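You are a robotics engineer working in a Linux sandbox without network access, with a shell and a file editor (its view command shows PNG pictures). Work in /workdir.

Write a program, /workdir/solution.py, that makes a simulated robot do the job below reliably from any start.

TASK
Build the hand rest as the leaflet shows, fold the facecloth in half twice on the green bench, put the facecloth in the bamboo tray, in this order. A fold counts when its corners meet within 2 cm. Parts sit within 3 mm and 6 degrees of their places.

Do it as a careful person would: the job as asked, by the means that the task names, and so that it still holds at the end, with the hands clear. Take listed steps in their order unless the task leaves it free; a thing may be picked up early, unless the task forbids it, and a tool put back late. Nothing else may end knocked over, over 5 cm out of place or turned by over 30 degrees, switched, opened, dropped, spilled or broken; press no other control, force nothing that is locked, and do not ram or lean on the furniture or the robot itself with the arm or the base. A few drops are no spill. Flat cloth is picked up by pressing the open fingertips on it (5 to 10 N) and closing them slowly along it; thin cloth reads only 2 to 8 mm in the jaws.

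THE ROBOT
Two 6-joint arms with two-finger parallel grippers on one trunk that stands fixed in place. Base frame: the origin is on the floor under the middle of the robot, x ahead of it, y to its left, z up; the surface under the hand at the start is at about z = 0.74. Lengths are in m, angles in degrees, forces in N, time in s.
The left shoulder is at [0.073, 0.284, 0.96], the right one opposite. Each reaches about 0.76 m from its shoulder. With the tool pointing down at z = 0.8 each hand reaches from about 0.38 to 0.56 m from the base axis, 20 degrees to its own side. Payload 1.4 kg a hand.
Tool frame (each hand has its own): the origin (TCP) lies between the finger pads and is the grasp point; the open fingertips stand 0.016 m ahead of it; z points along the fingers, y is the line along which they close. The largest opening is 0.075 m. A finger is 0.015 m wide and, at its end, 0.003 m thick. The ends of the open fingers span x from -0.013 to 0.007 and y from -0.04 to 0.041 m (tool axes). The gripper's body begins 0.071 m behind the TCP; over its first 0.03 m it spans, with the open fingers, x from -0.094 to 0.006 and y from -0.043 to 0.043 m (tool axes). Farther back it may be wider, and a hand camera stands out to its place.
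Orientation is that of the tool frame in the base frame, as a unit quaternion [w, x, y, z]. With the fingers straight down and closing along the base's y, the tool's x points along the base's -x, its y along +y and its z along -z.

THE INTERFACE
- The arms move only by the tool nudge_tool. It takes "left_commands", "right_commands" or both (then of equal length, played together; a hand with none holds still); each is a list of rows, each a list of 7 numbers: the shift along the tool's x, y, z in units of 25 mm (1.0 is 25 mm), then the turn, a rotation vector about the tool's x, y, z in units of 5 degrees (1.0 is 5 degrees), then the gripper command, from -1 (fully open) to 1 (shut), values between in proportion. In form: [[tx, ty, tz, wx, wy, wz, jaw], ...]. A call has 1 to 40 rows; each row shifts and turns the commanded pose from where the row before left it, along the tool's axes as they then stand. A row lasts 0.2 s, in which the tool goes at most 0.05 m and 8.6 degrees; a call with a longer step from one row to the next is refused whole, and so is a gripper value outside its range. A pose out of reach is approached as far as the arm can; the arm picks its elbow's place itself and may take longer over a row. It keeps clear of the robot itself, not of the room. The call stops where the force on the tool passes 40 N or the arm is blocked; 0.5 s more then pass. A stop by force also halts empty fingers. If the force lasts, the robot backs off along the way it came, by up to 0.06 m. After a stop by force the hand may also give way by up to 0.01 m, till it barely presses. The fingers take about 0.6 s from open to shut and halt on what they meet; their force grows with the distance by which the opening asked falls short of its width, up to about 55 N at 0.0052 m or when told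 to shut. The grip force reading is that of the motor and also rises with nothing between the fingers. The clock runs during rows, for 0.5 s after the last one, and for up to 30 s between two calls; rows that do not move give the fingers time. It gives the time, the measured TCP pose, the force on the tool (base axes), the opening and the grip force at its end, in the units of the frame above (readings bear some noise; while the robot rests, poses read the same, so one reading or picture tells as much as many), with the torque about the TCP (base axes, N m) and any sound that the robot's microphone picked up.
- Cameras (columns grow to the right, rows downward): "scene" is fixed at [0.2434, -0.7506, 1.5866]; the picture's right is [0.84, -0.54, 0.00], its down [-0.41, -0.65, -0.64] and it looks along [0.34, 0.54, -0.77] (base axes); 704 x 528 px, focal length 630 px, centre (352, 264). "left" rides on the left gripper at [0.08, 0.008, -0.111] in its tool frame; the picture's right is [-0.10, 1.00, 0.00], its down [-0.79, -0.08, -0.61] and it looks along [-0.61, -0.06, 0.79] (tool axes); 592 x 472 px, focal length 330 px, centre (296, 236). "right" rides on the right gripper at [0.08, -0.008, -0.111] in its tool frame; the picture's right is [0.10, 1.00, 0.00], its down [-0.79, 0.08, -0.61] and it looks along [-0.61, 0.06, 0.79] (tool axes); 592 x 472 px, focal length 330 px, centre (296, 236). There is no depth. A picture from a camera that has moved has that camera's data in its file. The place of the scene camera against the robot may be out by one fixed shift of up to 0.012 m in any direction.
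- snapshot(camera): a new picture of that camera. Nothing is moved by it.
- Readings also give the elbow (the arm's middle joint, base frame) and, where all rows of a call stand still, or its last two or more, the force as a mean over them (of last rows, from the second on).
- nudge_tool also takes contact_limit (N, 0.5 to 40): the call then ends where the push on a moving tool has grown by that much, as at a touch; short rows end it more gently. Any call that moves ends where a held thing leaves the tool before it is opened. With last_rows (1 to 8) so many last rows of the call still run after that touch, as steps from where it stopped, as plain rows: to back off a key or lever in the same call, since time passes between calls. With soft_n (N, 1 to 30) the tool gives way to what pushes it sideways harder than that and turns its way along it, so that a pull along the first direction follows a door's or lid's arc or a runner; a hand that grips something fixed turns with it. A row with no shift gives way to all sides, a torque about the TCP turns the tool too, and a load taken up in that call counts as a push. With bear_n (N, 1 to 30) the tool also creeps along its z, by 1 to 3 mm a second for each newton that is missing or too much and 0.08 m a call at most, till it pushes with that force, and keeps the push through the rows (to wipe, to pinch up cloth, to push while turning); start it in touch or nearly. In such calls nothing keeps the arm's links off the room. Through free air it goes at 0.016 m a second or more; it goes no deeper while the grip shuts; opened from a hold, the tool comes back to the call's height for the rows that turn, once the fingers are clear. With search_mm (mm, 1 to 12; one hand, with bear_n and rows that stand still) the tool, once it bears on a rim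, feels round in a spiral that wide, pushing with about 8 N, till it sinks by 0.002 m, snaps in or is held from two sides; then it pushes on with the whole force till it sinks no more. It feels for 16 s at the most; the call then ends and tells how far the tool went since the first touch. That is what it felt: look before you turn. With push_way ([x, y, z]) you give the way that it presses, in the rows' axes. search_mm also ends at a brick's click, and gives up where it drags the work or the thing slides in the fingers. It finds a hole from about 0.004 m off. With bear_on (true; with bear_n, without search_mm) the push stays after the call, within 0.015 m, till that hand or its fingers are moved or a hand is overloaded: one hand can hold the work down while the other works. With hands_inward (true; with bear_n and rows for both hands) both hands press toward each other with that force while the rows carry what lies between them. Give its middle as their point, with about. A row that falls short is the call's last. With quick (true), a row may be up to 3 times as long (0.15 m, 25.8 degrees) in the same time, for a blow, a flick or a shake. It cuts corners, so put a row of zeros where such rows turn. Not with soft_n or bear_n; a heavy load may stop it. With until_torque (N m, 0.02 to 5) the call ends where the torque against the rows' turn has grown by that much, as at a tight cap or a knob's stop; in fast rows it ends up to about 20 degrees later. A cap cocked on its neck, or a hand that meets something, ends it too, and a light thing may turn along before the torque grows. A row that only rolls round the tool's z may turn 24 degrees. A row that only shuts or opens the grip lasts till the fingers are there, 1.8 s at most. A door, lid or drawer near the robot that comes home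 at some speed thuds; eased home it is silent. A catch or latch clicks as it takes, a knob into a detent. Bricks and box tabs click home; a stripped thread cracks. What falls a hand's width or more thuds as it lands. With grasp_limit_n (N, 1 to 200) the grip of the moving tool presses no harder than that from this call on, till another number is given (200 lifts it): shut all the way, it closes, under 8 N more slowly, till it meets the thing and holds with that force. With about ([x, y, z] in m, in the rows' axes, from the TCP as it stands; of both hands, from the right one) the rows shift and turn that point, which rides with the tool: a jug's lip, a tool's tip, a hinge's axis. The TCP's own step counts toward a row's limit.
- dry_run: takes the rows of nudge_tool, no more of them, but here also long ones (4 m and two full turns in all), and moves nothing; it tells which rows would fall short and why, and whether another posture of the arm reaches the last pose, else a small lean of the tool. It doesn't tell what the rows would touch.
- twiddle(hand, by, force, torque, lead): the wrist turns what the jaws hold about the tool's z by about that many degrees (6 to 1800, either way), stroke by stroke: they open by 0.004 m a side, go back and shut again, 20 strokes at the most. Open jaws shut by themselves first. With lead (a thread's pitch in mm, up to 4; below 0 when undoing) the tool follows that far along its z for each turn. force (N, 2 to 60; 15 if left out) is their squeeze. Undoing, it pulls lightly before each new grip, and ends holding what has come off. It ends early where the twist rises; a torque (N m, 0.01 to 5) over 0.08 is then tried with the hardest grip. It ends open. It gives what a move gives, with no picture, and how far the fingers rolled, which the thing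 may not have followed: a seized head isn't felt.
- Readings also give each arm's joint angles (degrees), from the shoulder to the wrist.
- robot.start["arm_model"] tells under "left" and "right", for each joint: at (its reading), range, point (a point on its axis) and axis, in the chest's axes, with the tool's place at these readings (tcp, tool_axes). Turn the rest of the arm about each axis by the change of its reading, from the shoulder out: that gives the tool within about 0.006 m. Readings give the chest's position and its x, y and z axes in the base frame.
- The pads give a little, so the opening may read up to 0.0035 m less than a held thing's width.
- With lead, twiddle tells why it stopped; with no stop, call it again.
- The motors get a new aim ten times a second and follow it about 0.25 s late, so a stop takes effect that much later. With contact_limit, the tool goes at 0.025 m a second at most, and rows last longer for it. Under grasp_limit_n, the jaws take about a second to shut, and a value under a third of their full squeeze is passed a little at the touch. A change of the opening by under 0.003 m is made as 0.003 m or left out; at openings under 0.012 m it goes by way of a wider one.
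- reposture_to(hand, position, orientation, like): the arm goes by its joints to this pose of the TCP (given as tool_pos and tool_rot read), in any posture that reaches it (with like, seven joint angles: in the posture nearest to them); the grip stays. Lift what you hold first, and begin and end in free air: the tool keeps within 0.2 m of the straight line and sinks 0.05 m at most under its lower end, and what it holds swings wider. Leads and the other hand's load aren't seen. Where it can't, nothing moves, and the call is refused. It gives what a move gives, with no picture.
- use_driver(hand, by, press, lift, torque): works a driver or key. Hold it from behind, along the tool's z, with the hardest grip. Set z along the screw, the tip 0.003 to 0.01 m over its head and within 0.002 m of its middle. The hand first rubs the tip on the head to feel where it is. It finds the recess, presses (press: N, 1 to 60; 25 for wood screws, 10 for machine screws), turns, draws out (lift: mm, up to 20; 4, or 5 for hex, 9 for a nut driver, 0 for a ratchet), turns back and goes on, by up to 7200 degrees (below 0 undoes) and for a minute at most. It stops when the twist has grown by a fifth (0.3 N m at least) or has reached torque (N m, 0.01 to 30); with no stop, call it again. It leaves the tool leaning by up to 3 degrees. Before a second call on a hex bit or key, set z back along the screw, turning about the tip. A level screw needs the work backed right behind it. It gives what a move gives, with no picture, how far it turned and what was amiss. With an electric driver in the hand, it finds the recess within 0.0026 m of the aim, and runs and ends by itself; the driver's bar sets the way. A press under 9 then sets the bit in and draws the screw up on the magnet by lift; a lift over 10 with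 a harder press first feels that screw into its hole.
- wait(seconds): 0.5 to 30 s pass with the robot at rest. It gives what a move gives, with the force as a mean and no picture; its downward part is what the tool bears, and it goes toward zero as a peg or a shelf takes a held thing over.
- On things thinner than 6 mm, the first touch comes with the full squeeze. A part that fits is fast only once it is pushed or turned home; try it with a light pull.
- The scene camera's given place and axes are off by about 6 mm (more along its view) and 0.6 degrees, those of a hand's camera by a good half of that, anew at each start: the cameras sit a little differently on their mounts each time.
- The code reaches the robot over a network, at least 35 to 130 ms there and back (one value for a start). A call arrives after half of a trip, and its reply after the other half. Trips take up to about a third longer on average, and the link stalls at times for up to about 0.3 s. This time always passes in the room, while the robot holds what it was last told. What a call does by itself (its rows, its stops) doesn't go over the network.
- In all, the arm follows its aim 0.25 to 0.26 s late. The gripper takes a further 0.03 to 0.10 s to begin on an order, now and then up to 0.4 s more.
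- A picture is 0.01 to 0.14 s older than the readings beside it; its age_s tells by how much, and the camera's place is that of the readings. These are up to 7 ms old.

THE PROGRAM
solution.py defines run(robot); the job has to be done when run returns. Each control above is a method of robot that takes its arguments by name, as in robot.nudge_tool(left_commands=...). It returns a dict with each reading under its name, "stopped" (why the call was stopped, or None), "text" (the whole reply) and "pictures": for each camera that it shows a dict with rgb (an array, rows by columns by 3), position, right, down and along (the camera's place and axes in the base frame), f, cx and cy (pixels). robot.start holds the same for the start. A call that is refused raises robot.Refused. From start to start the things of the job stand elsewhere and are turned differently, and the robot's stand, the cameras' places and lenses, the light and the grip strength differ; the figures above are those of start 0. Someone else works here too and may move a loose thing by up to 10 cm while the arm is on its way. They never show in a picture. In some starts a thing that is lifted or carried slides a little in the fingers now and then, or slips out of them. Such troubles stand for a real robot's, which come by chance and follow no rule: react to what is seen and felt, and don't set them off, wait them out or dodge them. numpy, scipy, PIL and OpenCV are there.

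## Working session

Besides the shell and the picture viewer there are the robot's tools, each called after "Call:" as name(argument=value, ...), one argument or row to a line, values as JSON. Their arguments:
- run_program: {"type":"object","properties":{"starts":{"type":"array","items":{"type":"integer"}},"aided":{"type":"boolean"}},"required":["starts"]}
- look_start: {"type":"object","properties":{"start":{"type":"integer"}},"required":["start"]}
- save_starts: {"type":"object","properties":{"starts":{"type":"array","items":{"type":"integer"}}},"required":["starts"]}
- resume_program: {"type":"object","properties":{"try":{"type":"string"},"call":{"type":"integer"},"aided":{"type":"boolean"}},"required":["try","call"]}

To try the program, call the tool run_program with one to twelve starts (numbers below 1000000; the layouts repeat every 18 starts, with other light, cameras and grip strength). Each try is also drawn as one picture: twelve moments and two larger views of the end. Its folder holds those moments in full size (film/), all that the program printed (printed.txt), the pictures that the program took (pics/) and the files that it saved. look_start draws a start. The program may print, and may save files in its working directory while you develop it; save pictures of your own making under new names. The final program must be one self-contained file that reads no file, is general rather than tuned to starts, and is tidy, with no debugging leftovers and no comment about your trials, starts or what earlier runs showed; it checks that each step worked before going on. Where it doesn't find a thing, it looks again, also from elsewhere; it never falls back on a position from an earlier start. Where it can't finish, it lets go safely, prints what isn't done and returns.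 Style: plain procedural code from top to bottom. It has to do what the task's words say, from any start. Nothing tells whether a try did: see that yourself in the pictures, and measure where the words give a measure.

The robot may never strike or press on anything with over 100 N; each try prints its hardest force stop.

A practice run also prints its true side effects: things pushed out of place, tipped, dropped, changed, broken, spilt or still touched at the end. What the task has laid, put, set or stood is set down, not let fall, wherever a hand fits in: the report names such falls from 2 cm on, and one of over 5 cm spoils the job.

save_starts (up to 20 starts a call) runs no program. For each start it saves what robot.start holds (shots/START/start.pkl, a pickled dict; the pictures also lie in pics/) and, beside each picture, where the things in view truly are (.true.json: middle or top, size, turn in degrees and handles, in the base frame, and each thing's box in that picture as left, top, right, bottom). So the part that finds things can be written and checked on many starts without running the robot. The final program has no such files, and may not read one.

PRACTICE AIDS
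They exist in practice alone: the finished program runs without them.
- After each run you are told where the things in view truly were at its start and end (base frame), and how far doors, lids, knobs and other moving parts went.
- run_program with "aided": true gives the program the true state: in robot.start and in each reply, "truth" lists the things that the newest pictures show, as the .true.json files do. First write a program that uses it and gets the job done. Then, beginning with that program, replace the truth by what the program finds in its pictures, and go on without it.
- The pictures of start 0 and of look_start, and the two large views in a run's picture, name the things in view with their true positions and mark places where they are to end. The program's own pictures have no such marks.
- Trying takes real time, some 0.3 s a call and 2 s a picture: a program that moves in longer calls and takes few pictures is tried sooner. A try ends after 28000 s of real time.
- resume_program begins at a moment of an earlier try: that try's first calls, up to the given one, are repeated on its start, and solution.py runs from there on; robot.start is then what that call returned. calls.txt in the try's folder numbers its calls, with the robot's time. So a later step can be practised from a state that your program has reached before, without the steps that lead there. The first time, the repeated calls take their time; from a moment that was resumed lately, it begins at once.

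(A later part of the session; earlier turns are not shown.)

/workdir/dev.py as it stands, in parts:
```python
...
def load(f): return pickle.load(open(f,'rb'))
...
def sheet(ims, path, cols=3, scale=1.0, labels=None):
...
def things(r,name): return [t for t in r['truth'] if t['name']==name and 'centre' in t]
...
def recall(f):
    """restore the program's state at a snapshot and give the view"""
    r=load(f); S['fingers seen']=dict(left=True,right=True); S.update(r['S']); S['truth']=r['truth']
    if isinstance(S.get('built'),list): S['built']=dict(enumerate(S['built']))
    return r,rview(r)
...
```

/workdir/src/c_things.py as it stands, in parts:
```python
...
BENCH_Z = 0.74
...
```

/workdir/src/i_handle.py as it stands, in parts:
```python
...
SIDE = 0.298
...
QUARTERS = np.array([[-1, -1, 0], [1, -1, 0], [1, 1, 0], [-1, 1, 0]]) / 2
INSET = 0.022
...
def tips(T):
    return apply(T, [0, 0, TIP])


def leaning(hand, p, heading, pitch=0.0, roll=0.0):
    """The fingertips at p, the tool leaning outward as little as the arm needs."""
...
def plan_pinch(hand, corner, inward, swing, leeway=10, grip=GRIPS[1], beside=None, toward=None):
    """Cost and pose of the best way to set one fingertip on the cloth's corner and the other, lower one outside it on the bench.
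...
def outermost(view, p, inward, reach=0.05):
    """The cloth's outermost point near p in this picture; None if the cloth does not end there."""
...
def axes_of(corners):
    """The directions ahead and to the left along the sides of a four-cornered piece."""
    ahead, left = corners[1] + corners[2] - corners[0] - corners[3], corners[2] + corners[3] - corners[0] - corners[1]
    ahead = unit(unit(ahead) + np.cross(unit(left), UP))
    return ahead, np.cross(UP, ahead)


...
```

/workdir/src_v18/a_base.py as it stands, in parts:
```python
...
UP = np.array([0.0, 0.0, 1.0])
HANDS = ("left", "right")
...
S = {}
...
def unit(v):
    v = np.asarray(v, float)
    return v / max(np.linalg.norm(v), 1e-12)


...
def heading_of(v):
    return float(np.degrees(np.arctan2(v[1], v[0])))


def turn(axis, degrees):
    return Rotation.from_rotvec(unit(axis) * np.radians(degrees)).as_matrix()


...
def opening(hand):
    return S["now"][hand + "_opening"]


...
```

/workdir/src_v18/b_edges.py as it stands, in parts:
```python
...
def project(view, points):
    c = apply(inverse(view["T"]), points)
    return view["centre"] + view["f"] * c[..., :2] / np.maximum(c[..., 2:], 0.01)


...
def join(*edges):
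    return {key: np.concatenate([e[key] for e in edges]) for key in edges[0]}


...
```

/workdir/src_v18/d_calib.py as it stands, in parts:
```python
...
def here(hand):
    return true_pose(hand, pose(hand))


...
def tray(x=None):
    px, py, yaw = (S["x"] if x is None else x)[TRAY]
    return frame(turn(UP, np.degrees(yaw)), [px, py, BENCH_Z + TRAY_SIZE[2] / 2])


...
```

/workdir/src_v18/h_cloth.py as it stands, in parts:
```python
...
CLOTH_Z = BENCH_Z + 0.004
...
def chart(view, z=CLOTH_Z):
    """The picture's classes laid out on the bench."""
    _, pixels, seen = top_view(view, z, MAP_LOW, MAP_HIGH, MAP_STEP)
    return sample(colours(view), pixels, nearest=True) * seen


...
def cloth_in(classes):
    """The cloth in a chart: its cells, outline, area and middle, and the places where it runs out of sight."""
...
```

```bash
cd /workdir; sed -E 's/ +/ /g' runs/033_start19/log.txt | cut -c1-260
```

```text
[ 372.7] down 15.5 0.1 7.4
[ 373.9] down 9.3 -0.3 6.1
[ 375.1] down 7.2 0.7 2.1
[ 376.2] down 5.0 2.0 2.2
[ 382.0] TRIAL right (0, 0.02) 0 0.0 tips [ 1.8 20.2 0.9] [0.5, -2.4, 2.9] top [-1.9 1.2 -2. ] [ 0.2 19.1 -5. ] [-7.4 14. -5. ] low [ 5.5 21.5 -1. ] [ 0.9 16. 0. ] => N [ 13.3 -23.7 9. ] F [8.1 0.1 6. ]
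[ 387.6] down 13.5 -0.2 6.4
[ 388.7] down 7.6 0.8 5.8
[ 389.9] down 4.3 0.8 3.3
[ 391.1] down 2.3 3.8 2.0
[ 395.6] cut short: ["the arm can't take that pose from this posture; short by 0.003 m and 0.0 degrees"]
[ 396.8] TRIAL right (0, 0.02) 2 0.0 tips [ 1.5 22.9 -0.1] [1.7, 1.9, 5.7] top [ 0. 0. -10.] [ 4.5 23.8 -11. ] [ 2.4 22.9 -8. ] low [ 5.5 24.7 -2. ] [ 3.5 23.8 0. ] => N [ 13.6 -23.9 1. ] F [ 8. -0.5 6. ]
[ 402.6] down 13.6 0.1 8.0
[ 403.7] down 8.2 -0.8 5.5
[ 404.9] down 5.9 1.2 2.2
[ 406.0] down 4.9 3.7 1.1
[ 412.2] TRIAL right (-0.012, -0.015) 0 0.0 tips [-11. -14.2 -0.2] [3.0, 4.1, 3.2] top [-7.8 -8.2 4. ] [-14.4 -23.4 4. ] [-12.3 -27.3 7. ] low [-11.5 -20.3 -1. ] [-12.4 -23.3 0. ] => N [ 15.6 -26.6 8. ] F [7. 0.2 6. ]
[ 420.0] down 12.6 0.0 11.1
[ 421.2] down 8.5 -0.7 4.1
[ 422.4] down 5.5 -0.4 3.1
[ 423.6] down 1.6 2.0 3.9
[ 424.7] down 0.7 2.5 0.9
[ 430.4] TRIAL right (0, 0.015) 0 0.03 tips [ 1.7 14.7 0.5] [0.7, -0.2, 2.6] top [2. 0.9 1. ] [ 5.7 14.8 0. ] [0.4 9. 0. ] low [ 4.6 13.8 -2. ] [2.3 7.9 0. ] => N [ 11.9 -26.5 8. ] F [ 6.9 -1.3 6. ]
[ 435.9] down 19.7 0.3 7.6
[ 437.1] down 13.8 -0.3 5.8
[ 438.2] down 7.2 0.3 6.7
[ 439.4] down 4.1 0.3 3.1
[ 440.6] down 1.6 3.3 2.5
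[ 441.8] down 0.9 3.9 0.7
[ 449.4] TRIAL right (0, -0.015) 3 0.03 tips [ 2.5 -3.8 0.5] [0.0, 4.1, 4.4] top [1. 1. 1.] [ 2. -1. 0.] [ -2.4 -23. 0. ] low [ 1. -2. -2.] [ -4.4 -23.9 0. ] => N [ 14.6 -25.3 8. ] F [ 7. -0.1 6. ]
[ 464.1] down 14.4 0.5 7.6
[ 465.2] down 8.4 -0.3 6.0
[ 466.4] down 4.5 -0.1 3.8
[ 467.5] down 2.7 2.9 1.9
[ 473.3] TRIAL left (0, 0.015) 0 0.0 tips [ 2. 14.6 -0.3] [0.5, -1.2, 2.4] top [-1. 0.1 1. ] [ 1.1 11.9 1. ] [ 2. 10.9 0. ] low [ 2.1 11.9 1. ] [ 2. 10.9 0. ] => N [ 13.6 -26.4 8. ] F [ 7. -0.7 6. ]
[ 480.1] down 13.2 0.1 6.9
[ 481.3] down 9.2 1.3 4.0
[ 482.4] down 4.5 1.1 4.7
[ 483.6] down 3.1 2.1 1.4
[ 484.7] down 1.9 4.2 1.2
[ 490.7] TRIAL left (0, -0.015) 0 0.0 tips [ 1.3 -14.6 0.3] [-2.2, 2.3, 3.0] top [-1. 0.1 1. ] [ 0.1 -14.1 1. ] [ -0. -15.1 0. ] low [ 1.1 -14.3 0. ] [ 0.8 -16.3 0. ] => N [ 12.5 -26.9 8. ] F [6.1 0.2 6. ]
```

```bash
cd /workdir; ls -lt exp | head -70 | awk '{print $6,$7,$8,$9,$5}' | column -c 200; ls runs | cut -d_ -f1 | uniq -c | tr '\n' ' '
```

```text
      1 002       4 003       1 004       2 005       6 006       3 007      12 008      12 009       1 010      12 011       6 012       6 013       1 014       8 015       6 016       6 017       5 018       5 019       1 020       1 021       1 022       1 023       1 024       1 025      12 026       1 027       1 028       1 029       1 030      12 031      12 032       1 033 bash: column: command not found
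```

```bash
cd /workdir; ls -tr exp | tr '\n' ' '; echo; for r in 003 004 005 006 007; do echo "#### $r"; for d in runs/${r}_start*; do echo "== $d"; [ -f $d/log.txt ] && cut -c1-170 $d/log.txt | head -12 || head -c 700 $d/printed.txt; break; done; done
```

```text
e1.py e2.py common.py e3.py e4.py dims.py dims2.py calib.py trayfits.pkl lens.py calib2.py finger.py t2.py e5.py t3.py ba.py col.py t4.py t5.py t6.py t7.py e6.py t8.py t9.py t10.py e7.py t11.py t12.py t13.py t14.py t15.py t16.py t17.py t18.py t19.py e8.py v2.py v1.py v3.py e9.py v4.py v6.py lay.py layout0.pkl layout1.pkl layout2.pkl layout3.pkl layout4.pkl layout5.pkl layout6.pkl layout7.pkl layout8.pkl layout9.pkl layout10.pkl layout11.pkl layout12.pkl layout13.pkl layout14.pkl layout15.pkl layout16.pkl layout17.pkl v7.py e10.py v5.py e11.py agg15.py e12.py v8.py v9.py c1.py c2.py l1.sh e13.py f1.py e14.py v10.py e15.py r1.py v11.py e16.py queue.txt e17.py e18.py e19.py k31.py k32.py k30.py k33.py e20.py e21.py states.pkl k34.py l2.sh t1.py v12.py v13.py p1.py p2.py f4.py k35.py k36.py e22.py k37.py f2.py undefined.py f3.py f5.py f6.py v14.py e23.py 
#### 003
== runs/003_start0
(array([56.3303, 25.0862, 71.9063, 82.7853, 90.2862, 56.2162]), np.float64(0.06495258184583325)) [51.2, 31.8, 0.0, 63.1, 84.9, 89.7, 51.1]
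(array([ -5.234 , -13.2756, 119.8301,  73.1248,  90.2605,  -5.577 ]), np.float64(0.20561677293732805)) [-4.3, -3.4, 0.0, 112.7, 70.4, 89.8, -4.7]
slack -13.176861839709673
slack -4.462047055408959
slack 22.79907407413566
look           t=2.2 p=[ 0.4381 -0.3912  0.9012] err=[-0.5  0.1  1.2] rot=[ 0.1 -0.2 -0.5] F=[-4.0, 0.6, -0.6] open=0.075 ff=0.0 stop=None
[-13.5306  27.0741  87.6366  65.0478  89.9141  -0.4326] [-13.5, 37.6, 0.0, 72.3, 69.8, 90.1, -0.3]
slack 20.402686713054322
look           t=5.2 p=[ 0.4578 -0.3964  0.8975] err=[-0.2 -0.4 -2.5] rot=[-0#### 004
== runs/004_start14
17.392113821842642
low            t=4.9 p=[0.5255 0.3137 0.7775] err=[1.3 0.2 5.5] rot=[ 0.  -0.3 -0. ] F=[0.4, 0.0, 0.2] open=0.04 ff=0.2 stop=None
bear           t=7.1 p=[0.5255 0.3141 0.7589] err=[0. 0. 0.] rot=[0. 0. 0.] F=[-0.2, -0.2, 3.8] open=0.04 ff=0.0 stop=None
closed         t=12.0 p=[0.5276 0.3113 0.7576] err=[0. 0. 0.] rot=[0. 0. 0.] F=[1.2, -0.5, 6.8] open=0.0043 ff=41.2 stop=None
lift           t=13.9 p=[0.524  0.3106 0.7766] err=[ -3.6  -0.7 -31. ] rot=[-0.2  1.1  0.1] F=[-0.3, 0.6, 0.3] open=0.0042 ff=41.2 stop=None
lift {'centre': [0.526, 0.178, 0.756], 'corners': [[0.429, 0.195, 0.75], [0.447, 0.085, 0.769], [0.674, 0.169, 0.743], [0.568, 0.318, 0.757]], 'top_z': 0.797, 'o#### 005
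== runs/005_start10
[   0.0] start {'centre': [0.57, 0.23, 0.756], 'top_z': 0.797, 'own_corners': [[0.535, 0.302, 0.743], [0.443, 0.211, 0.754], [0.668, 0.152, 0.743], [0.678, 0.354, 0.745]]
[   0.0] drag [-0.198 -0.112  0.   ] 7.136378443760701
[   7.0] bear       l p=[0.531  0.2079 0.7712] err=[0. 0. 0.] rot=[0. 0. 0.] F=[3.4, -1.6, 0.3] open=0.0499 ff=0.2 stop=None
[  10.6] closed     l p=[0.5372 0.2088 0.7594] err=[0. 0. 0.] rot=[0. 0. 0.] F=[0.7, -1.1, 7.6] open=0.0083 ff=50.7 stop=None
[  12.2] lifted     l p=[0.5316 0.2107 0.7723] err=[ -5.6   1.9 -27.1] rot=[1.3 1.2 0.3] F=[-1.1, -0.3, -0.7] open=0.008 ff=50.9 stop=None
[  15.7] dragged    l p=[0.3367 0.0948 0.7759] err=[ 3.1 -3.9  3.6] rot=[ 0.3 -0.3  0.1] F=[0.7, -0.7, 0.4] open=0.008 ff=49.7 stop=None
[  22.0] dragged {'centre': [0.377, 0.133, 0.751], 'top_z': 0.786, 'own_corners': [[0.306, 0.249, 0.743], [0.251, 0.115, 0.748], [0.471, 0.04, 0.743], [0.532, 0.237, 0.74
[  22.0] right [0.4593 0.0621 0.746 ] 25.1122432668457
[  22.0] left [0.5099 0.2253 0.746 ] 24.61272242526394
[  29.1] bear       r p=[0.4611 0.0653 0.7638] err=[0. 0. 0.] rot=[0. 0. 0.] F=[-3.0, -3.1, 3.0] open=0.04 ff=0.7 stop=None
[  29.1] bear       l p=[0.5108 0.2213 0.7594] err=[0. 0. 0.] rot=[0. 0. 0.] F=[-1.1, -0.1, -0.2] open=0.04 ff=0.0 stop=None
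[  40.5] closed     r p=[0.4788 0.0765 0.7621] err=[0. 0. 0.] rot=[0. 0. 0.] F=[-0.9, 0.7, 8.1] open=0.0032 ff=51.1 stop=None
#### 006
== runs/006_start1
[   4.1] look       r p=[ 0.3265 -0.3311  0.9487] err=[-1.  -1.2  0.7] rot=[-0.2  0.1  0.6] F=[0.2, -0.9, 0.7] open=0.075 ff=0.0 stop=None
[   6.2] look       r p=[ 0.3823 -0.3586  1.0428] err=[-1.  -0.5 -0.1] rot=[-0.  -0.5 -0.1] F=[-2.2, -0.2, -1.1] open=0.075 ff=0.0 stop=None
[   8.8] look       r p=[ 0.2776 -0.219   0.8779] err=[ 1.2 -0.1  1.2] rot=[ 0.1  0.1 -0. ] F=[1.4, 0.4, -1.7] open=0.075 ff=0.1 stop=None
[  11.6] look       r p=[ 0.443  -0.3732  0.9743] err=[0.3 1.3 0.3] rot=[-0.3 -0.5 -0.4] F=[-3.5, 0.9, -1.7] open=0.075 ff=0.1 stop=None
[  14.1] look       r p=[ 0.3035 -0.2161  0.8776] err=[ 0.2 -1.   0.1] rot=[-0.1  0.   0.2] F=[0.7, 0.0, 1.6] open=0.075 ff=0.1 stop=None
[  17.0] look       r p=[ 0.2936 -0.2163  0.8742] err=[-0.5 -0.1 -0. ] rot=[-0.4 -0.1  0.1] F=[-2.1, -2.2, -0.4] open=0.075 ff=0.0 stop=None
[  19.0] look       r p=[ 0.2983 -0.2009  0.8808] err=[ 0.2 -0.4  1.2] rot=[ 0.3 -0.4 -0.3] F=[-1.8, -0.8, -0.1] open=0.075 ff=0.1 stop=None
[  22.1] look       r p=[ 0.3025 -0.2468  0.9077] err=[-0.3  0.3  0.1] rot=[ 0.1  0.5 -0.4] F=[0.5, -0.1, -0.2] open=0.075 ff=0.1 stop=None
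[  24.6] look       r p=[ 0.2922 -0.1077  0.92  ] err=[  1.9 -45.6  -1.6] rot=[-8.8 -5.   7.2] F=[-0.8, -1.1, 0.8] open=0.075 ff=0.1 stop=None
[  28.0] look       r p=[ 0.2717 -0.1229  0.9752] err=[ -0.3 -54.5  -5. ] rot=[-10.7   0.1   4.9] F=[1.0, -0.2, 0.6] open=0.075 ff=0.0 stop=None
[  30.4] look       r p=[ 0.3389 -0.2811  1.0258] err=[-15.2 -72.4 -32.1] rot=[-8.   3.9  8.2] F=[1.2, 0.6, -1.6] open=0.075 ff=0.1 stop=None
[  32.6] look       r p=[ 0.3374 -0.2384  0.8568] err=[ -5.5 -40.5 -25.2] rot=[-8.   6.3  5.4] F=[-0.3, -0.6, 0.9] open=0.075 ff=0.1 stop=None
#### 007
== runs/007_start0
[   1.8] search 0.8454722762107849 418
[   1.8] tray 0.8439555764198303 418 [ 4.1  9.   0.   0.   0.  -4.4]
[   1.8] ===== leg -15.043257991895816 0 285 270
[   8.7] tray 0.9347657561302185 327 [([-49.4, -115.3, 31.0], 0, 0), ([39.6, -115.3, 31.0], 0, 0)]
[   8.7] part 0.8974509835243225 105 [ 0.7 -0.8 -0.  -0.  -0.  -0. ]
[  12.6] settle 2 [ 0.   0.2 -0.9 -0.1 -0.1  0. ]
[  12.6] at         r p=[ 0.5484 -0.3087  0.7972] err=[-0.5 -1.6  2.4] rot=[-0.1  0.1 -0.1] F=[-1.2, 0.6, -0.8] open=0.048 ff=0.1 stop=None
[  12.6] tray 0.908865749835968 192 [-0.4 -0.5  0.3  0.1 -0.2  0.1]
[  15.2] closed     r p=[ 0.5488 -0.3119  0.7981] err=[-0.5 -1.8  2.2] rot=[ 0.1  0.  -0.1] F=[0.3, 0.6, 1.5] open=0.0226 ff=55.0 stop=None
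[  16.7] lifted     r p=[ 0.5459 -0.3092  0.8202] err=[-2.7 -0.5 -8. ] rot=[ 0.9 -0.4  0.1] F=[-0.9, -0.2, -1.3] open=0.0226 ff=55.0 stop=None
[  16.7] tray 0.917722225189209 256 [([-46.8, -116.3, 52.0], 0, 1), ([39.6, -115.3, 31.0], 0, 0)]
[  16.7] in hand 0.9289655089378357 48 [-0.1  0.1  1.  -0.2  0.1 -0. ] [0.4 0.9 1.4 1.  0.7 1. ]
```

```bash
cd /workdir; cat exp/e11.py | head -70; cat exp/agg15.py; python3 exp/agg15.py 2>&1 | head -40 | cut -c1-200
```

```text
def trial(hand, k, along, inner, width, draw, roll, force=7, rows=6):
    C = np.array(cloth()['own_corners']); mid = np.array(cloth()['centre'])
    inward = S.get('inward', unit((mid - C[k]) * [1, 1, 0]))
    cost, T = plan_pinch(hand, C[k] + 0.01 * inward, heading_of(inward) + along)
    if cost > 70: return
    travel(hand, shifted(T, 0.05 * UP), width=MAX_OPENING)
    S['tag'] = 'hover'; c = sharp_corner(look(hand), C[k])
    if not c: log('no corner'); return
    S['inward'] = c['inward']
    C = np.array(cloth()['own_corners']); bias = (C[k] - c['p']) * [1, 1, 0]
    d = turn(UP, along) @ c['inward']
    p = c['p'] + inner * c['inward'] - width / 2 * d
    T = plan_pinch(hand, p, heading_of(d))[1]
    R = turn(np.cross(d, UP), roll) @ T[:3, :3]
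    T = frame(R, tips(T) - TIP * R[:, 2])
    ok = pinch(hand, T, width, force, draw * width * d, rows)
    snap(hand, 'held'); D = np.array(cloth()['own_corners'])
    rel = D[k] - bias - tips(here(hand))
    log('RESULT', dict(along=along, inner=inner, width=width, draw=draw, roll=roll, force=force, lean=round(float(np.degrees(np.arccos(-T[2, 2])))), open=opening(hand), rel=mm([rel @ d, rel @ np.cross(UP, d), rel[2]]).tolist(), moved=float(mm(np.linalg.norm(D[k - 1] - C[k - 1])[None])[0]), bias=mm(bias[:2]).tolist()))
    move(hand, shifted(S['aim'][hand], -0.018 * UP - (draw * width + 0.006) * d), speed=0.06)
    let_go([hand])

def run(robot):
    prepare(robot)
    c = survey(); S['cloth'] = None
    dice = np.random.default_rng(int(os.getcwd().split('start')[1]))
    n = 0
    for i in range(40):
        t = S['now']['t']
        inner = float(dice.choice([0.02, 0.027]))
        trial('left', 3, int(dice.choice([-45, -25, 0, 25, 45])), inner, inner + 0.013, float(dice.choice([0, 0.35])), int(dice.choice([-3, 0, 3, 6])), int(dice.choice([5, 9])))
        n += S['now']['t'] > t + 5
        if n >= 11: break
import glob,ast,re,collections
rows=[]
for f in sorted(glob.glob('runs/015_start*/log.txt')):
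    s=int(f.split('start')[1].split('/')[0])
    L=[ast.literal_eval(l.split('RESULT ')[1]) for l in open(f) if 'RESULT' in l]
    print(s,' '.join('%s/%d/%d/%d/%d:%s'%(r['along'],r['inner']*1000,r['roll'],r['force'],r['lean'],'Y' if r['open']>0.001 else 'n') for r in L))
    for i,r in enumerate(L): r['s']=s; r['i']=i; rows.append(r)
import numpy as np
for k in ['along','inner','draw','roll','force']:
    d=collections.defaultdict(list)
    for r in rows: d[r[k]].append(r['open']>0.001)
    print(k,{a:'%d/%d'%(sum(b),len(b)) for a,b in sorted(d.items())})
for r in rows:
    if r['open']<=0.001: print(r['s'],r['i'],r['along'],r['inner'],r['roll'],r['force'],r['lean'],r['rel'],r['moved'],r['bias'])
1 0/20/6/5/12:Y 45/20/-3/5/10:Y 0/27/6/5/12:Y 25/20/-3/5/10:Y 25/27/3/9/10:Y 0/20/-3/5/15:Y 0/20/-3/5/15:Y 45/20/3/5/15:n 25/20/0/5/10:n -45/20/3/9/10:n
13 45/27/6/5/6:Y 45/27/-3/5/3:Y 45/27/3/9/3:Y 45/20/-3/9/3:n -25/27/6/9/6:Y 25/20/0/9/0:Y 0/27/3/9/3:Y 45/20/3/5/3:n -25/20/6/5/6:n -25/27/0/9/0:n
14 45/20/0/5/0:Y -25/27/0/9/0:Y 0/20/6/5/6:Y 25/27/6/9/6:Y 25/27/-3/5/3:Y 25/27/6/5/6:Y 0/27/-3/9/3:Y 45/27/6/5/6:Y 0/27/6/9/6:Y -25/27/0/9/0:Y -45/27/-3/5/3:n
3 -45/27/-3/5/3:n 45/27/-3/5/3:n 0/20/0/5/0:Y 25/20/-3/5/3:Y -25/20/3/5/3:Y 25/20/-3/9/3:Y 45/27/0/5/0:Y 25/27/6/5/6:Y -45/27/6/9/6:Y -45/20/-3/9/3:Y 0/27/0/5/0:Y
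4 45/27/3/9/6:Y 45/27/0/9/5:Y -25/20/6/9/8:Y 45/20/0/9/10:Y -45/20/6/9/12:Y 0/27/0/9/25:Y 25/20/6/5/26:Y 0/20/3/5/35:Y 0/20/3/9/35:Y 45/27/0/5/25:Y
6 0/20/0/9/0:Y 25/20/0/9/0:Y 25/20/3/9/3:Y 25/20/0/5/0:Y -45/27/6/9/6:n 45/20/3/9/3:n
7 25/27/6/9/6:Y 45/27/-3/5/3:Y 45/20/-3/5/3:Y -45/27/-3/5/3:Y -25/27/0/9/0:Y 45/20/0/9/0:n 0/27/6/9/6:Y 25/27/0/9/0:Y -25/20/-3/9/3:n -45/27/0/5/0:n
9 45/20/0/5/0:n 25/27/3/9/3:Y 45/27/6/9/6:Y -45/27/6/5/6:Y 0/27/-3/9/3:Y -45/20/0/9/0:Y 25/20/0/9/0:n 45/27/3/9/3:n -25/27/6/9/6:n
along {-45: '6/11', -25: '6/10', 0: '16/16', 25: '16/18', 45: '14/22'}
inner {0.02: '25/36', 0.027: '33/41'}
draw {0.0: '22/31', 0.35: '36/46'}
roll {-3: '14/19', 0: '17/23', 3: '9/14', 6: '18/21'}
force {5: '27/36', 9: '31/41'}
1 7 45 0.02 3 5 15 [-12.4, 12.1, -23.1] 15.0 [-5.7, -7.5]
1 8 25 0.02 0 5 10 [0.9, 13.5, 3.2] 8.0 [3.7, -5.4]
1 9 -45 0.02 3 9 10 [-8.7, 6.7, -80.3] 14.1 [-11.8, 9.6]
13 3 45 0.02 -3 9 3 [-10.4, 13.9, -6.9] 1.0 [3.3, 2.2]
13 7 45 0.02 3 5 3 [-15.3, 23.2, -23.5] 5.1 [2.0, -3.3]
13 8 -25 0.02 6 5 6 [-12.6, -3.3, -37.8] 13.3 [9.3, 5.3]
13 9 -25 0.027 0 9 0 [-3.8, -6.0, -59.0] 15.0 [20.1, 5.0]
14 10 -45 0.027 -3 5 3 [-11.6, -23.7, -9.0] 4.0 [20.4, -9.4]
3 0 -45 0.027 -3 5 3 [-12.9, -13.2, -11.1] 1.4 [10.4, -3.6]
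3 1 45 0.027 -3 5 3 [-13.4, 22.2, -11.3] 2.8 [6.1, -5.6]
6 4 -45 0.027 6 9 6 [-29.1, -14.9, -33.4] 11.0 [17.8, -15.3]
6 5 45 0.02 3 9 3 [0.7, 16.4, -51.2] 14.1 [29.6, -4.1]
7 5 45 0.02 0 9 0 [-0.5, 17.1, 0.3] 2.0 [6.3, -12.7]
7 8 -25 0.02 -3 9 3 [-23.6, -9.1, -41.3] 21.9 [9.1, -10.7]
7 9 -45 0.027 0 5 0 [-0.7, -15.4, -60.8] 6.4 [25.6, -8.5]
9 0 45 0.02 0 5 0 [-11.5, 20.4, -7.0] 1.0 [9.6, -0.4]
9 6 25 0.02 0 9 0 [-2.4, 20.7, -12.2] 5.1 [13.4, -4.0]
9 7 45 0.027 3 9 3 [-3.7, 22.5, -51.9] 13.3 [22.2, 4.9]
9 8 -25 0.027 6 9 6 [4.7, -9.7, -64.6] 24.1 [31.6, 1.9]
```

```bash
cd /workdir; cat exp/f2.py; python3 exp/f2.py 031 0,1,3,4,5,6,7,8,9,13,15; FOLDS="(1,)" python3 exp/f3.py 031 0,3,5,6,7,9,13
```

```text
# corner offsets at each TRUTH line from the first fold on: f2.py run starts
import re,sys,ast,numpy as np,itertools
for s in sys.argv[2].split(','):
    txt=open(f'/workdir/runs/{sys.argv[1]}_start{s}/log.txt').read()
    k=txt.find('] strip')
    if k<0: print(s,'no fold'); continue
    L=[(m.group(1),np.array(ast.literal_eval(m.group(2)),float)) for m in re.finditer(r'TRUTH (\w+) open \S+ top \S+ (\[\[.*?\]\])',txt[k:])]
    out=[]; o=None; f=lambda v:'(%d,%d,%d)'%tuple(v)
    for tag,C in L:
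        if tag=='opened': continue
        D=np.linalg.norm(C[:,None,:2]-C[:,:2],axis=2)
        if tag=='state': o=None; out.append('|'); continue
        if o is None and tag=='hang':
            near=np.argsort(C[:,0]); n=sorted(near[:2],key=lambda i:C[i,2]); fa=sorted(near[2:],key=lambda i:C[i,2]); o=[n[0],n[1],fa[0],fa[1]]; R=None
            out.append('hang z %d %d'%(C[o[0],2]-740,C[o[2],2]-740)); continue
        if o is None: continue
        C=C[o]
        if R is None:
            a=C[2]-C[0]; a[2]=0; w=np.linalg.norm(a); a/=w; R=np.array([a,np.cross([0,0,1],a),[0,0,1]]); out.append('w%d yaw%d z%d,%d'%(w,np.degrees(np.arctan2(a[1],a[0])),C[0,2]-743,C[2,2]-743)); continue
        C=C@R.T
        if D.max()>230:
            if tag!='over': out.append(tag[:4]+' N'+f(C[1]-C[0])+' F'+f(C[3]-C[2]))
        elif tag in ('laid','touch','hang') and out[-1][:4] not in ('pinc','hang','touc') or D.max()>60 and tag=='laid': out.append('laid N'+f(C[1]-C[0])+' F'+f(C[3]-C[2]))
        elif tag not in ('touch',): out.append(tag[:4]+' '+(f(C[3]-C[2])+f(C[1]-C[2])+f(C[0]-C[2]) if tag in('folded','over') or '-v' in sys.argv else '')+' [%d]'%D.max())
    print(s,'; '.join(out))
0 hang z 18 50; w293 yaw14 z0,0; fold N(4,18,6) F(-8,-7,11); pinc N(0,20,4) F(-7,-6,9); laid N(1,20,-1) F(-7,-5,9); over (-8,-6,12)(-40,28,23)(-40,8,23) [49]; fold (-7,-6,8)(-20,27,23)(-23,1,19) [36]; pinc  [32]; hang  [115]; laid N(32,34,-16) F(-80,-146,1); stow  [190]
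1 hang z 18 36; w292 yaw-7 z8,0; fold N(-17,12,13) F(-2,37,18); fold N(-17,12,13) F(-2,37,18)
3 hang z 33 38; w295 yaw11 z0,0; fold N(15,10,6) F(-3,-2,7); pinc N(0,8,4) F(-2,-2,5); laid N(0,9,4) F(-2,-2,5); over (-1,-1,6)(-34,16,23)(-36,7,19) [38]; fold (0,-2,5)(-21,8,19)(-25,-1,24) [25]; pinc  [15]; hang  [11]; laid  [9]; stow  [30]
4 hang z 19 32; w293 yaw18 z0,0; fold N(8,18,6) F(-2,12,12); fold N(8,18,6) F(-2,12,12)
5 hang z 30 24; w290 yaw11 z2,12; fold N(15,2,5) F(10,2,7); pinc N(0,2,3) F(9,4,6); laid N(1,3,3) F(8,5,5); over (6,3,6)(-23,28,20)(-24,24,17) [39]; fold (9,4,5)(4,21,16)(-9,12,18) [22]; stow  [22]
6 hang z 32 29; w294 yaw5 z12,2; fold N(5,10,5) F(0,1,13); fold N(0,9,7) F(0,2,10)
7 hang z 39 32; w292 yaw6 z0,9; fold N(16,0,14) F(7,2,6); pinc N(-2,3,16) F(5,4,5); laid N(0,3,15) F(5,4,5); over (5,5,6)(-19,21,36)(-19,18,20) [29]; fold (6,3,4)(13,20,16)(-4,12,17) [24]; pinc  [21]; hang  [19]; laid  [20]; stow  [15]
8 hang z 13 35; w292 yaw5 z0,11; fold N(4,18,6) F(6,5,0); pinc N(6,14,7) F(5,5,0); laid N(13,11,6) F(5,5,-1); over (6,5,0)(-11,39,30)(-10,22,9) [40]; fold (5,6,1)(10,41,6)(-6,22,3) [42]; pinc  [18]; hang  [154]; laid N(-21,113,0) F(4,19,-15); stow  [153]
9 hang z 48 27; w292 yaw11 z0,1; fold N(10,12,18) F(2,6,15); pinc N(-2,3,16) F(2,7,13); laid N(0,4,15) F(1,8,12); over (2,5,10)(-31,17,33)(-30,14,18) [35]; fold (2,6,7)(-2,16,15)(-18,3,15) [21]; pinc  [21]; hang  [20]; laid  [21]; stow  [18]
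13 hang z 17 49; w291 yaw17 z13,2; fold N(9,18,-1) F(1,12,17); pinc N(5,19,-5) F(2,12,17); laid N(-2,18,-6) F(2,12,17); over (2,10,16)(-27,26,23)(-30,7,28) [38]; fold (3,7,14)(-1,15,13)(-15,-1,15) [21]; pinc  [30]; hang  [15]; laid  [15]; stow  [46]
15 hang z 25 38; w297 yaw30 z0,8; fold N(17,4,17) F(4,6,4); fold N(17,4,17) F(4,6,4)
fold 2 : seen-C2true | tips-held(bottom/outer) at over | mark moved | held-mark at over
0 r ( -3, -8,  1) (  3,-12, -2) ( 10, -1,  0) (-42, 26, 23)   
3 r ( -9,  1,  1) ( -3, 12, -3) (  7, -2,  0) (-36, 13, 23)   
5 r ( 10, -1, -9) (  7,  1, -9) (  2, -7, -3) (-24, 28, 20)   
7 r (  6, -2, -4) (  8,  8,-13) (  1, -2, -6) (-16, 25, 36)   
9 r ( -6, -1, -1) ( -3,  9,-12) (  8, -2, -2) (-30, 20, 33)   
13 r (-16, -3, -1) ( -7, 22,-11) (  0, -3, -1) (-30,  6, 28)   
```

```bash
cd /workdir; cat > exp/k38.py <<'EOF'
exec(open('/workdir/dev.py').read())
import time
f=sorted(glob.glob('/workdir/runs/032_start0/snap_*survey*'))[-1]
recall(f); print({h:S['arm'][h]['base'] for h in HANDS}, tray()[:3,3])
t=time.time()
for yaw in (10,0,-10,-20,-30,-45):
    print('yaw',yaw)
    for x in (0.48,0.45,0.42,0.39):
        out=[]
        for y in (-0.06,0.0,0.06,0.12,0.18,0.24,0.3):
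            c=(turn(UP,yaw)@(SIDE*QUARTERS).T).T+[x,y,CLOTH_Z]
            ahead,left=axes_of(c)
            guess = leaning("right", c[0] + INSET * left, heading_of(left), 20)
            a,T=plan_pinch("left", c[3], unit(ahead - left), 45, beside=guess, toward=left)
            b,T=plan_pinch("right", c[0], unit(ahead + left), -45, beside=T)
            out.append('%4d/%-4d'%(min(a,9999),min(b,9999)))
        print('  x',x,*out)
print((time.time()-t)/168)
EOF
python3 exp/k38.py
```

```text
{'left': array([0.0599, 0.3   , 0.96  ]), 'right': array([ 0.0601, -0.3   ,  0.96  ])} [ 0.448  -0.3977  0.751 ]
yaw 10
  x 0.48  230/2      47/1       9/1       4/1       2/1       2/1       2/16  
  x 0.45  281/2      84/1      14/1       4/1       2/1       2/3       1/11  
  x 0.42  342/2     131/1      19/1       4/1       4/1       2/3       1/8   
  x 0.39  416/1     267/1     249/1     249/1     248/1     248/2     184/5   
yaw 0
  x 0.48   19/1       4/1       3/1       2/3       2/2       2/5       1/20  
  x 0.45   24/1       4/1       3/3       2/2       2/5       1/5       1/15  
  x 0.42   29/1       9/1       4/1       2/3       2/5       1/5       1/10  
  x 0.39   77/1      14/1       4/6       4/5       2/5       1/5       1/10  
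yaw -10
  x 0.48    4/1       2/3       2/5       2/5       1/5       1/10      1/20  
  x 0.45    4/1       3/2       2/5       2/5       1/5       1/5       1/20  
  x 0.42    4/1       3/5       2/5       2/5       1/5       1/5       1/15  
  x 0.39    4/247     3/251     4/251     8/241    11/218    11/218     1/254 
yaw -20
  x 0.48    2/5       2/5       2/5       1/5       1/5       1/15      1/25  
  x 0.45    2/5       2/5       2/5       1/5       1/5       1/10      1/25  
  x 0.42    2/51      2/51      2/51      1/51      1/51      1/73      0/115 
  x 0.39    7/448    12/446    12/446    11/446    11/446    10/446     0/602 
yaw -30
  x 0.48    2/5       2/5       1/5       1/5       1/10      1/20      0/31  
  x 0.45    2/7       2/7       1/6       1/6       1/6       1/21      0/35  
  x 0.42   12/127    12/123    11/121    11/121    11/173     0/309     0/532 
  x 0.39   12/516    12/516    11/516    11/516    11/516    16/792   164/1168
yaw -45
  x 0.48    1/5       1/5       1/5       1/6       0/21      0/242     2/614 
  x 0.45   11/9       9/69      7/57      7/75      0/330     0/759    15/1088
  x 0.42   11/398     7/449     7/435     2/506     1/716    82/1067  179/1499
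  x 0.39    8/516     6/516     2/546     2/536   128/786   287/1285  451/1908
0.11428774680410113
```

```bash
cd /workdir; cat > exp/f7.py <<'EOF'
# marks as seen in the successive pictures of a landing, against the true lower corner
exec(open('/workdir/dev.py').read())
ims=[];labels=[]
for d in [f'/workdir/runs/{sys.argv[1]}_start{s}' for s in sys.argv[2].split(',')]:
    fs=sorted(glob.glob(d+'/snap_*'))
    i=[k for k,f in enumerate(fs) if f.endswith('find_marks.pkl')]
    if not i: continue
    for h in ('right','left'):
        m=[f for f in fs[i[0]:i[0]+8] if f.endswith((h+'_find_marks.pkl',h+'_landing.pkl'))]; out=[]
        for n,f in enumerate(m):
            r,v=recall(f); C=np.array(things(r,'facecloth')[0]['own_corners'])
            if n==0:
                low=np.argsort(C[:,2])[:2]; low=low[np.argsort(C[low,0])]; k=low[0 if h=='right' else 1]
                ahead=unit((C[low[1]]-C[low[0]])*[1,1,0]); left=np.cross(UP,ahead); inward=unit(left+ahead*(1 if h=='right' else -1)); first=C[k]
            p=outermost(v,C[k],inward,0.07); c=cloth_in(chart(v))
            if p is None: out.append('none'); continue
            hid=np.linalg.norm(np.vstack([c['hidden'],[9,9,9]])-p,axis=1).min()
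            out.append('(%3d,%3d) hid%3d mv(%3d,%3d)'%(*(np.array([ahead,left])@(p-C[k])*1000),min(hid*1000,99),*(np.array([ahead,left])@(C[k]-first)*1000)))
            if n<3:
                im=v['rgb'].copy(); cv2.circle(im,tuple(project(v,p[None])[0].round().astype(int).tolist()),4,(255,255,0),1); ims.append(im[:330,:400]); labels.append(d[-7:]+h[0])
        print(d[-8:],h[0],' | '.join(out))
sheet(ims,'/workdir/pics/a.png',6,0.6,labels)
EOF
rm -f pics/a.png; python3 exp/f7.py 032 8,12,16,19,22,33,2,14
```

```text
2_start8 r (  0, 12) hid 99 mv(  0,  0) | ( -5, 14) hid 74 mv(  0,  0) | ( -2, 12) hid 42 mv(  0, -4) | ( -6, 10) hid 31 mv(  1, -5)
2_start8 l ( 11,  1) hid 63 mv(  0,  0) | ( 11,  4) hid 22 mv(  0,  0) | (  6,  4) hid  0 mv(  0, -2)
_start12 r ( 17,  1) hid 99 mv(  0,  0) | ( 17,  1) hid 74 mv(  3,  2) | ( 17,  1) hid 35 mv(  3,  2) | ( 16,  1) hid 28 mv(  3, -2)
_start12 l ( 12, -2) hid 20 mv(  0,  0) | ( 22, -1) hid 26 mv(  2,-15) | (  9, -2) hid 12 mv(  1,-20)
_start16 r ( 11,  8) hid 99 mv(  0,  0) | (  8,  8) hid 76 mv(  0,  0) | (  9,  4) hid 41 mv( -1,  3) | (  7,  6) hid 30 mv(  0,  0)
_start16 l (  8,  4) hid 64 mv(  0,  0) | (  6,  1) hid 28 mv(  0,  0) | (  8,  4) hid  0 mv(  0,  0)
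_start19 r ( 21, 14) hid  0 mv(  0,  0) | ( 20,  7) hid 97 mv(  0,  0) | ( 17,  4) hid 60 mv(  0,  0) | ( 14,  6) hid 38 mv(  2, -6)
_start19 l ( 10,  6) hid 67 mv(  0,  0) | ( 10,  6) hid 25 mv(  0,  0) | ( 10,  6) hid  0 mv(  0,  0)
_start22 r (  6,  5) hid 99 mv(  0,  0) | (  3,  7) hid 71 mv(  5,  0) | (  3,  3) hid 38 mv(  5,  1) | (  1,  5) hid 25 mv(  7,  0)
_start22 l (  7, -2) hid  7 mv(  0,  0) | none | ( 15, -6) hid  0 mv(  5, -9)
_start33 r (  5, 29) hid  0 mv(  0,  0) | (  4,  6) hid 93 mv(  0,  0) | (  4,  4) hid 59 mv(  0, -2) | (  1,  6) hid 53 mv( -1,-11)
_start33 l ( -9, 17) hid 50 mv(  0,  0) | (-11, 17) hid 17 mv(  0,  0) | (-11, 15) hid  0 mv(  0,  0)
2_start2 r (  9,  5) hid 99 mv(  0,  0) | (  9,  5) hid 73 mv(  0,  0) | (  7,  5) hid 44 mv(  0,  0) | (  6,  4) hid 34 mv(  0, -4)
2_start2 l (  6, -3) hid 80 mv(  0,  0) | (  6,  0) hid 20 mv(  0,  0) | (  3, -3) hid  0 mv(  0, -1)
_start14 r ( -8,  4) hid  0 mv(  0,  0) | (-10,  4) hid 75 mv(  0,  0) | ( -8,  2) hid 42 mv(  0,  0) | (-12,  4) hid 26 mv(  0, -2)
_start14 l ( -9,  2) hid 43 mv(  0,  0) | (  7,  0) hid  9 mv(  0,  0) | ( -7,  0) hid  0 mv(  0,  0)
```

View /workdir/pics/a.png

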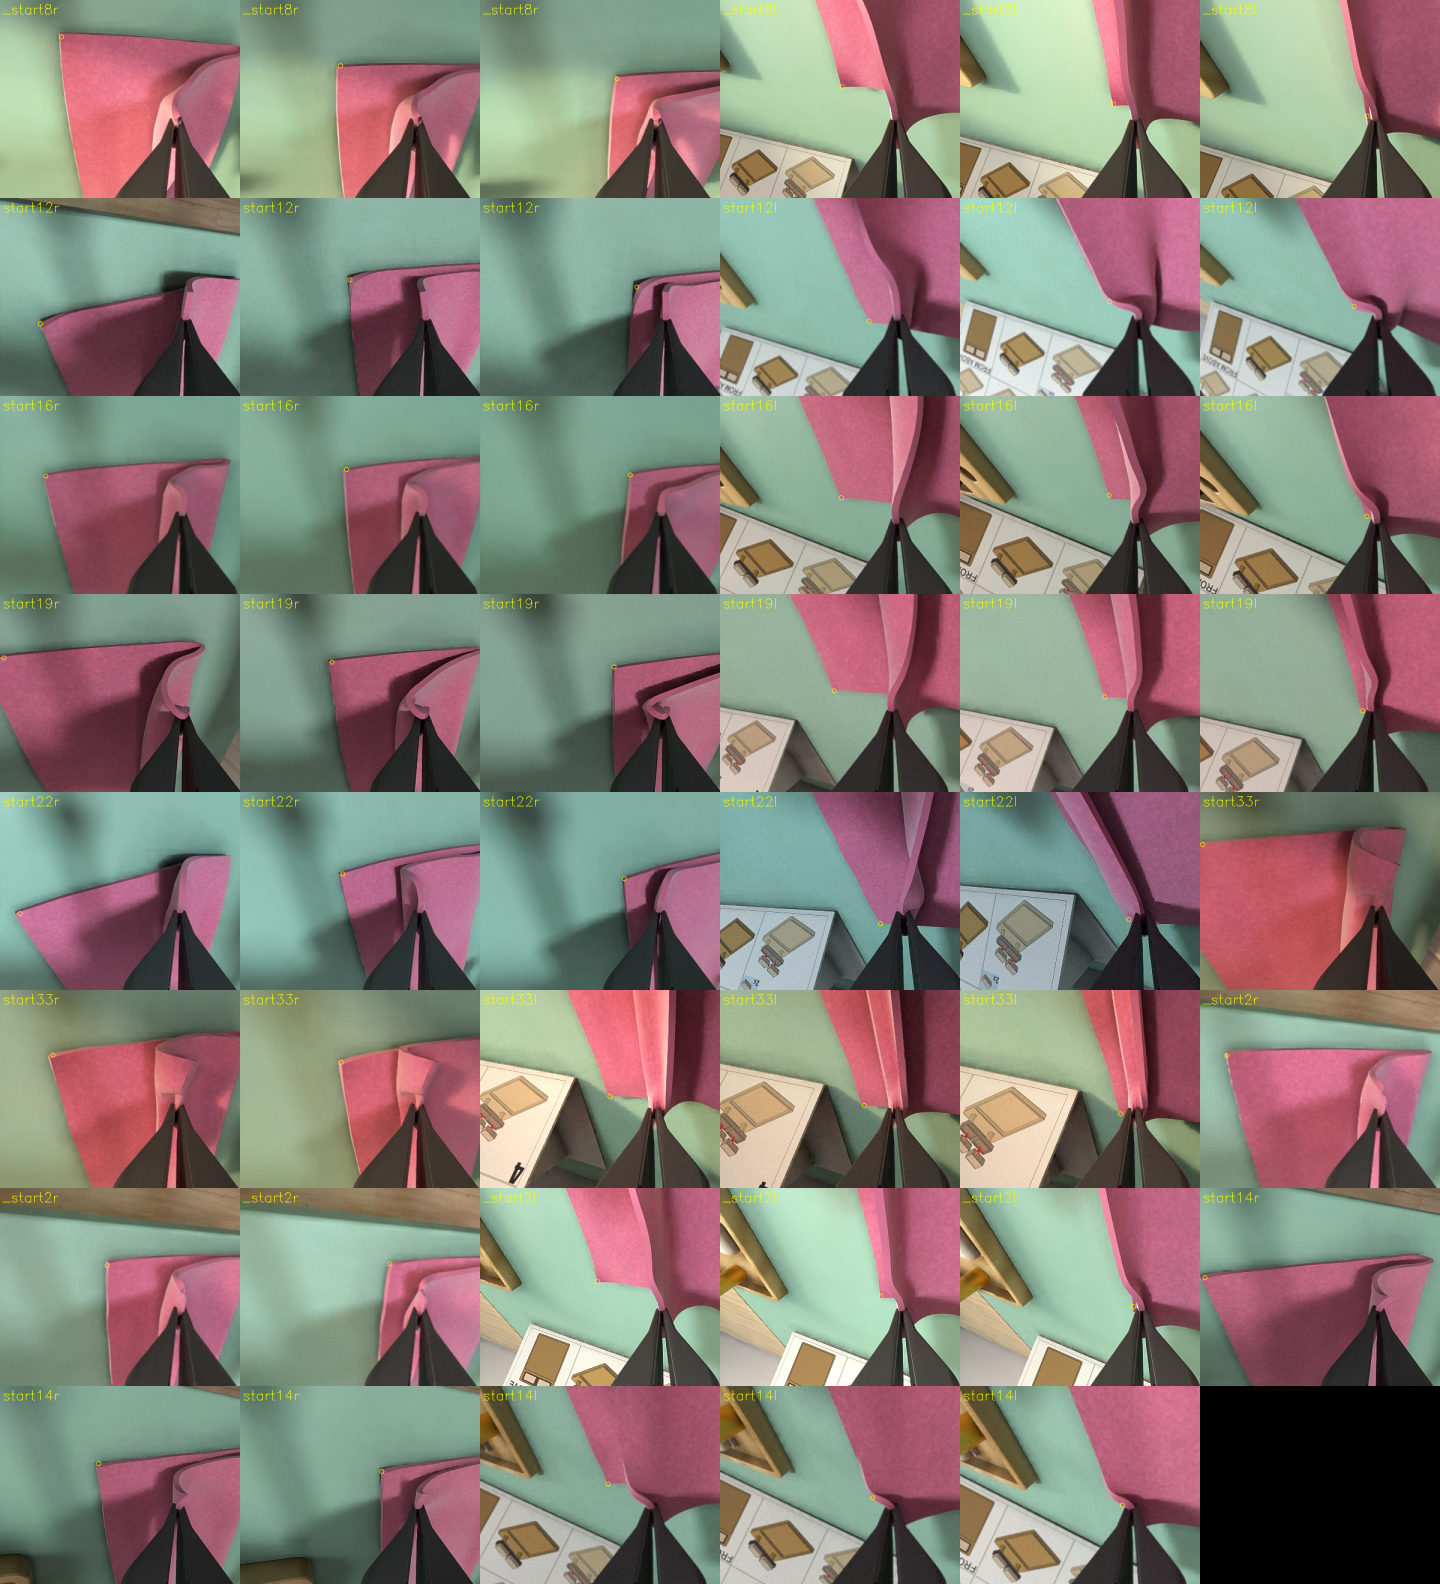

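```bash
cd /workdir; cat > exp/f8.py <<'EOF'
# does the fold's width before release tell the flap's length?
exec(open('/workdir/dev.py').read())
rows=[]
for run in sys.argv[1].split(','):
  for d in sorted(glob.glob(f'/workdir/runs/{run}_start*')):
    fs=sorted(glob.glob(d+'/snap_*'))
    i=[k for k,f in enumerate(fs) if f.endswith('find_marks.pkl')]
    if not i: continue
    try: io=[k for k in range(i[0],len(fs)) if fs[k].endswith('scene_over.pkl')][0]; iff=[k for k in range(i[0],len(fs)) if fs[k].endswith('scene_folded.pkl')][0]
    except IndexError: continue
    if io>iff: continue
    TC=lambda k: np.array(things(load(fs[k]),'facecloth')[0]['own_corners'])
    Co,Cf=TC(io),TC(iff)
    for h in ('right','left'):
        m=[f for f in fs[i[0]:iff] if f.endswith((h+'_find_marks.pkl',h+'_landing.pkl'))]; out=[]; bias=None
        for n,f in enumerate(m):
            r,v=recall(f); C=np.array(things(r,'facecloth')[0]['own_corners'])
            if n==0:
                low=np.argsort(C[:,2])[:2]; low=low[np.argsort(C[low,0])]; k=low[0 if h=='right' else 1]
                kt=[j for j in ((k+1)%4,(k-1)%4) if j not in low][0]
                ahead=unit((C[low[1]]-C[low[0]])*[1,1,0]); left=np.cross(UP,ahead); sg=1 if h=='right' else -1; inward=unit(left+ahead*sg)
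            p=outermost(v,C[k],inward,0.07); c=cloth_in(chart(v))
            if p is not None and (bias is None or h=='right') and np.linalg.norm(np.vstack([c['hidden'],[9,9,9]])-p,axis=1).min()>0.005: bias=p-C[k]
            c=cloth_in(chart(v,BENCH_Z+0.012)); o=c['outline']; hid=np.linalg.norm(o[:,None]-np.vstack([c['hidden'],[9,9,9]]),axis=2).min(1)<0.001
            a=(o-C[k])@ahead*sg; b=(o-C[k])@left
            sel=(a>0.02)&(a<0.06)&(b>0.08)&~hid
            out.append((np.median(b[sel]) if sel.sum()>4 else np.nan,(tips(here(h))-C[k])@left,tips(here(h))[2]-BENCH_Z))
        if bias is None: continue
        bl=bias@left
        r,_=recall(fs[io]); df=(tips(here(h))-Co[k])@left-bl; short=(Cf[kt]-Cf[k])@left
        print(d[-11:],h[0],'open',opening(h),'df %3d short %3d flap %3d |'%(df*1000,short*1000,(df-short)*1000),' '.join('%4.0f(%3.0f)'%((0.298-2*(w-bl)+dd-bl)*1000,(dd-bl)*1000) for w,dd,z in out))
EOF
python3 exp/f8.py 031,032 | sort -k2,2 -s
```

```text
/031_start0 l open 0.004 df  25 short  -7 flap  32 |   76( 85)
/031_start1 l open 0.0023 df  44 short  37 flap   6 |   91( 85)
031_start13 l open 0.0026 df  18 short  12 flap   6 |   60( 63)
031_start15 l open 0.0025 df  18 short   6 flap  12 |   68( 88)
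/031_start3 l open 0.0029 df  24 short  -2 flap  26 |   72(100)
/031_start4 l open 0.0025 df  18 short  12 flap   6 |   59( 93)
/031_start5 l open 0.0024 df  26 short   2 flap  24 |   34(113)
/031_start6 l open 0.0025 df  19 short   1 flap  17 |   57( 87)
/031_start7 l open 0.0024 df  22 short   2 flap  20 |   66(110)
/031_start8 l open 0.0024 df  31 short   5 flap  26 |   41(112)
/031_start9 l open 0.0027 df  16 short   6 flap  10 |   46(100)
032_start12 l open 0.0029 df  34 short   9 flap  24 |   72( 78)   68( 63)  nan( 42)
032_start14 l open 0.0024 df  15 short  -2 flap  18 |   57( 88)  nan( 49)  nan( 22)
032_start16 l open 0.0027 df  16 short   3 flap  13 |   68( 97)  nan( 48)  nan( 21)
032_start19 l open 0.0022 df  16 short   0 flap  15 |   73( 98)   58( 49)  nan( 21)
/032_start2 l open 0.0023 df  21 short   0 flap  21 |   68(108)  nan( 46)  nan( 20)
032_start22 l open 0.0046 df  21 short -25 flap  47 |   81( 68)  106( 58)   85( 32)
032_start23 l open 0.0023 df  31 short -37 flap  68 |   84(103)   90( 46)  nan( 24)
032_start33 l open 0.003 df  14 short  45 flap -31 |  102( 80)   78( 49)   76( 23)
/032_start8 l open 0.0024 df  21 short  -4 flap  26 |   51( 87)  nan( 44)  nan( 21)
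/031_start1 r open 0.0023 df  25 short  12 flap  13 |   63( 30)
031_start13 r open 0.0023 df  25 short  18 flap   7 |   40(100)
/031_start7 r open 0.0025 df  15 short   0 flap  15 |   67( 90)
032_start12 r open 0.0023 df  10 short   0 flap  10 |   25( 93)   31( 41)   39( 14)   43( 11)
032_start14 r open 0.0024 df  11 short  -2 flap  13 |   34(101)   22( 45)   35( 18)  nan( 11)
032_start16 r open 0.0023 df  12 short  -5 flap  17 |   57( 86)   59( 48)   43( 18)   33( 12)
032_start19 r open 0.0037 df  22 short -21 flap  43 |   83(105)   66( 53)   24( 28)   36( 22)
/032_start2 r open 0.0034 df  14 short  -3 flap  18 |   55( 91)   48( 45)   27( 19)  nan( 15)
032_start22 r open 0.0032 df   6 short  -7 flap  13 |   36(101)   62( 42)   39( 15)  nan(  7)
032_start23 r open 0.0031 df  12 short -39 flap  51 |   75( 98)   65( 43)   67( 17)   66( 12)
032_start33 r open 0.003 df  40 short  54 flap -14 |   83(106)   58( 65)   67( 40)   54( 40)
/032_start8 r open 0.0032 df  16 short -16 flap  32 |   46( 63)   64( 46)   30( 26)   33( 16)
```

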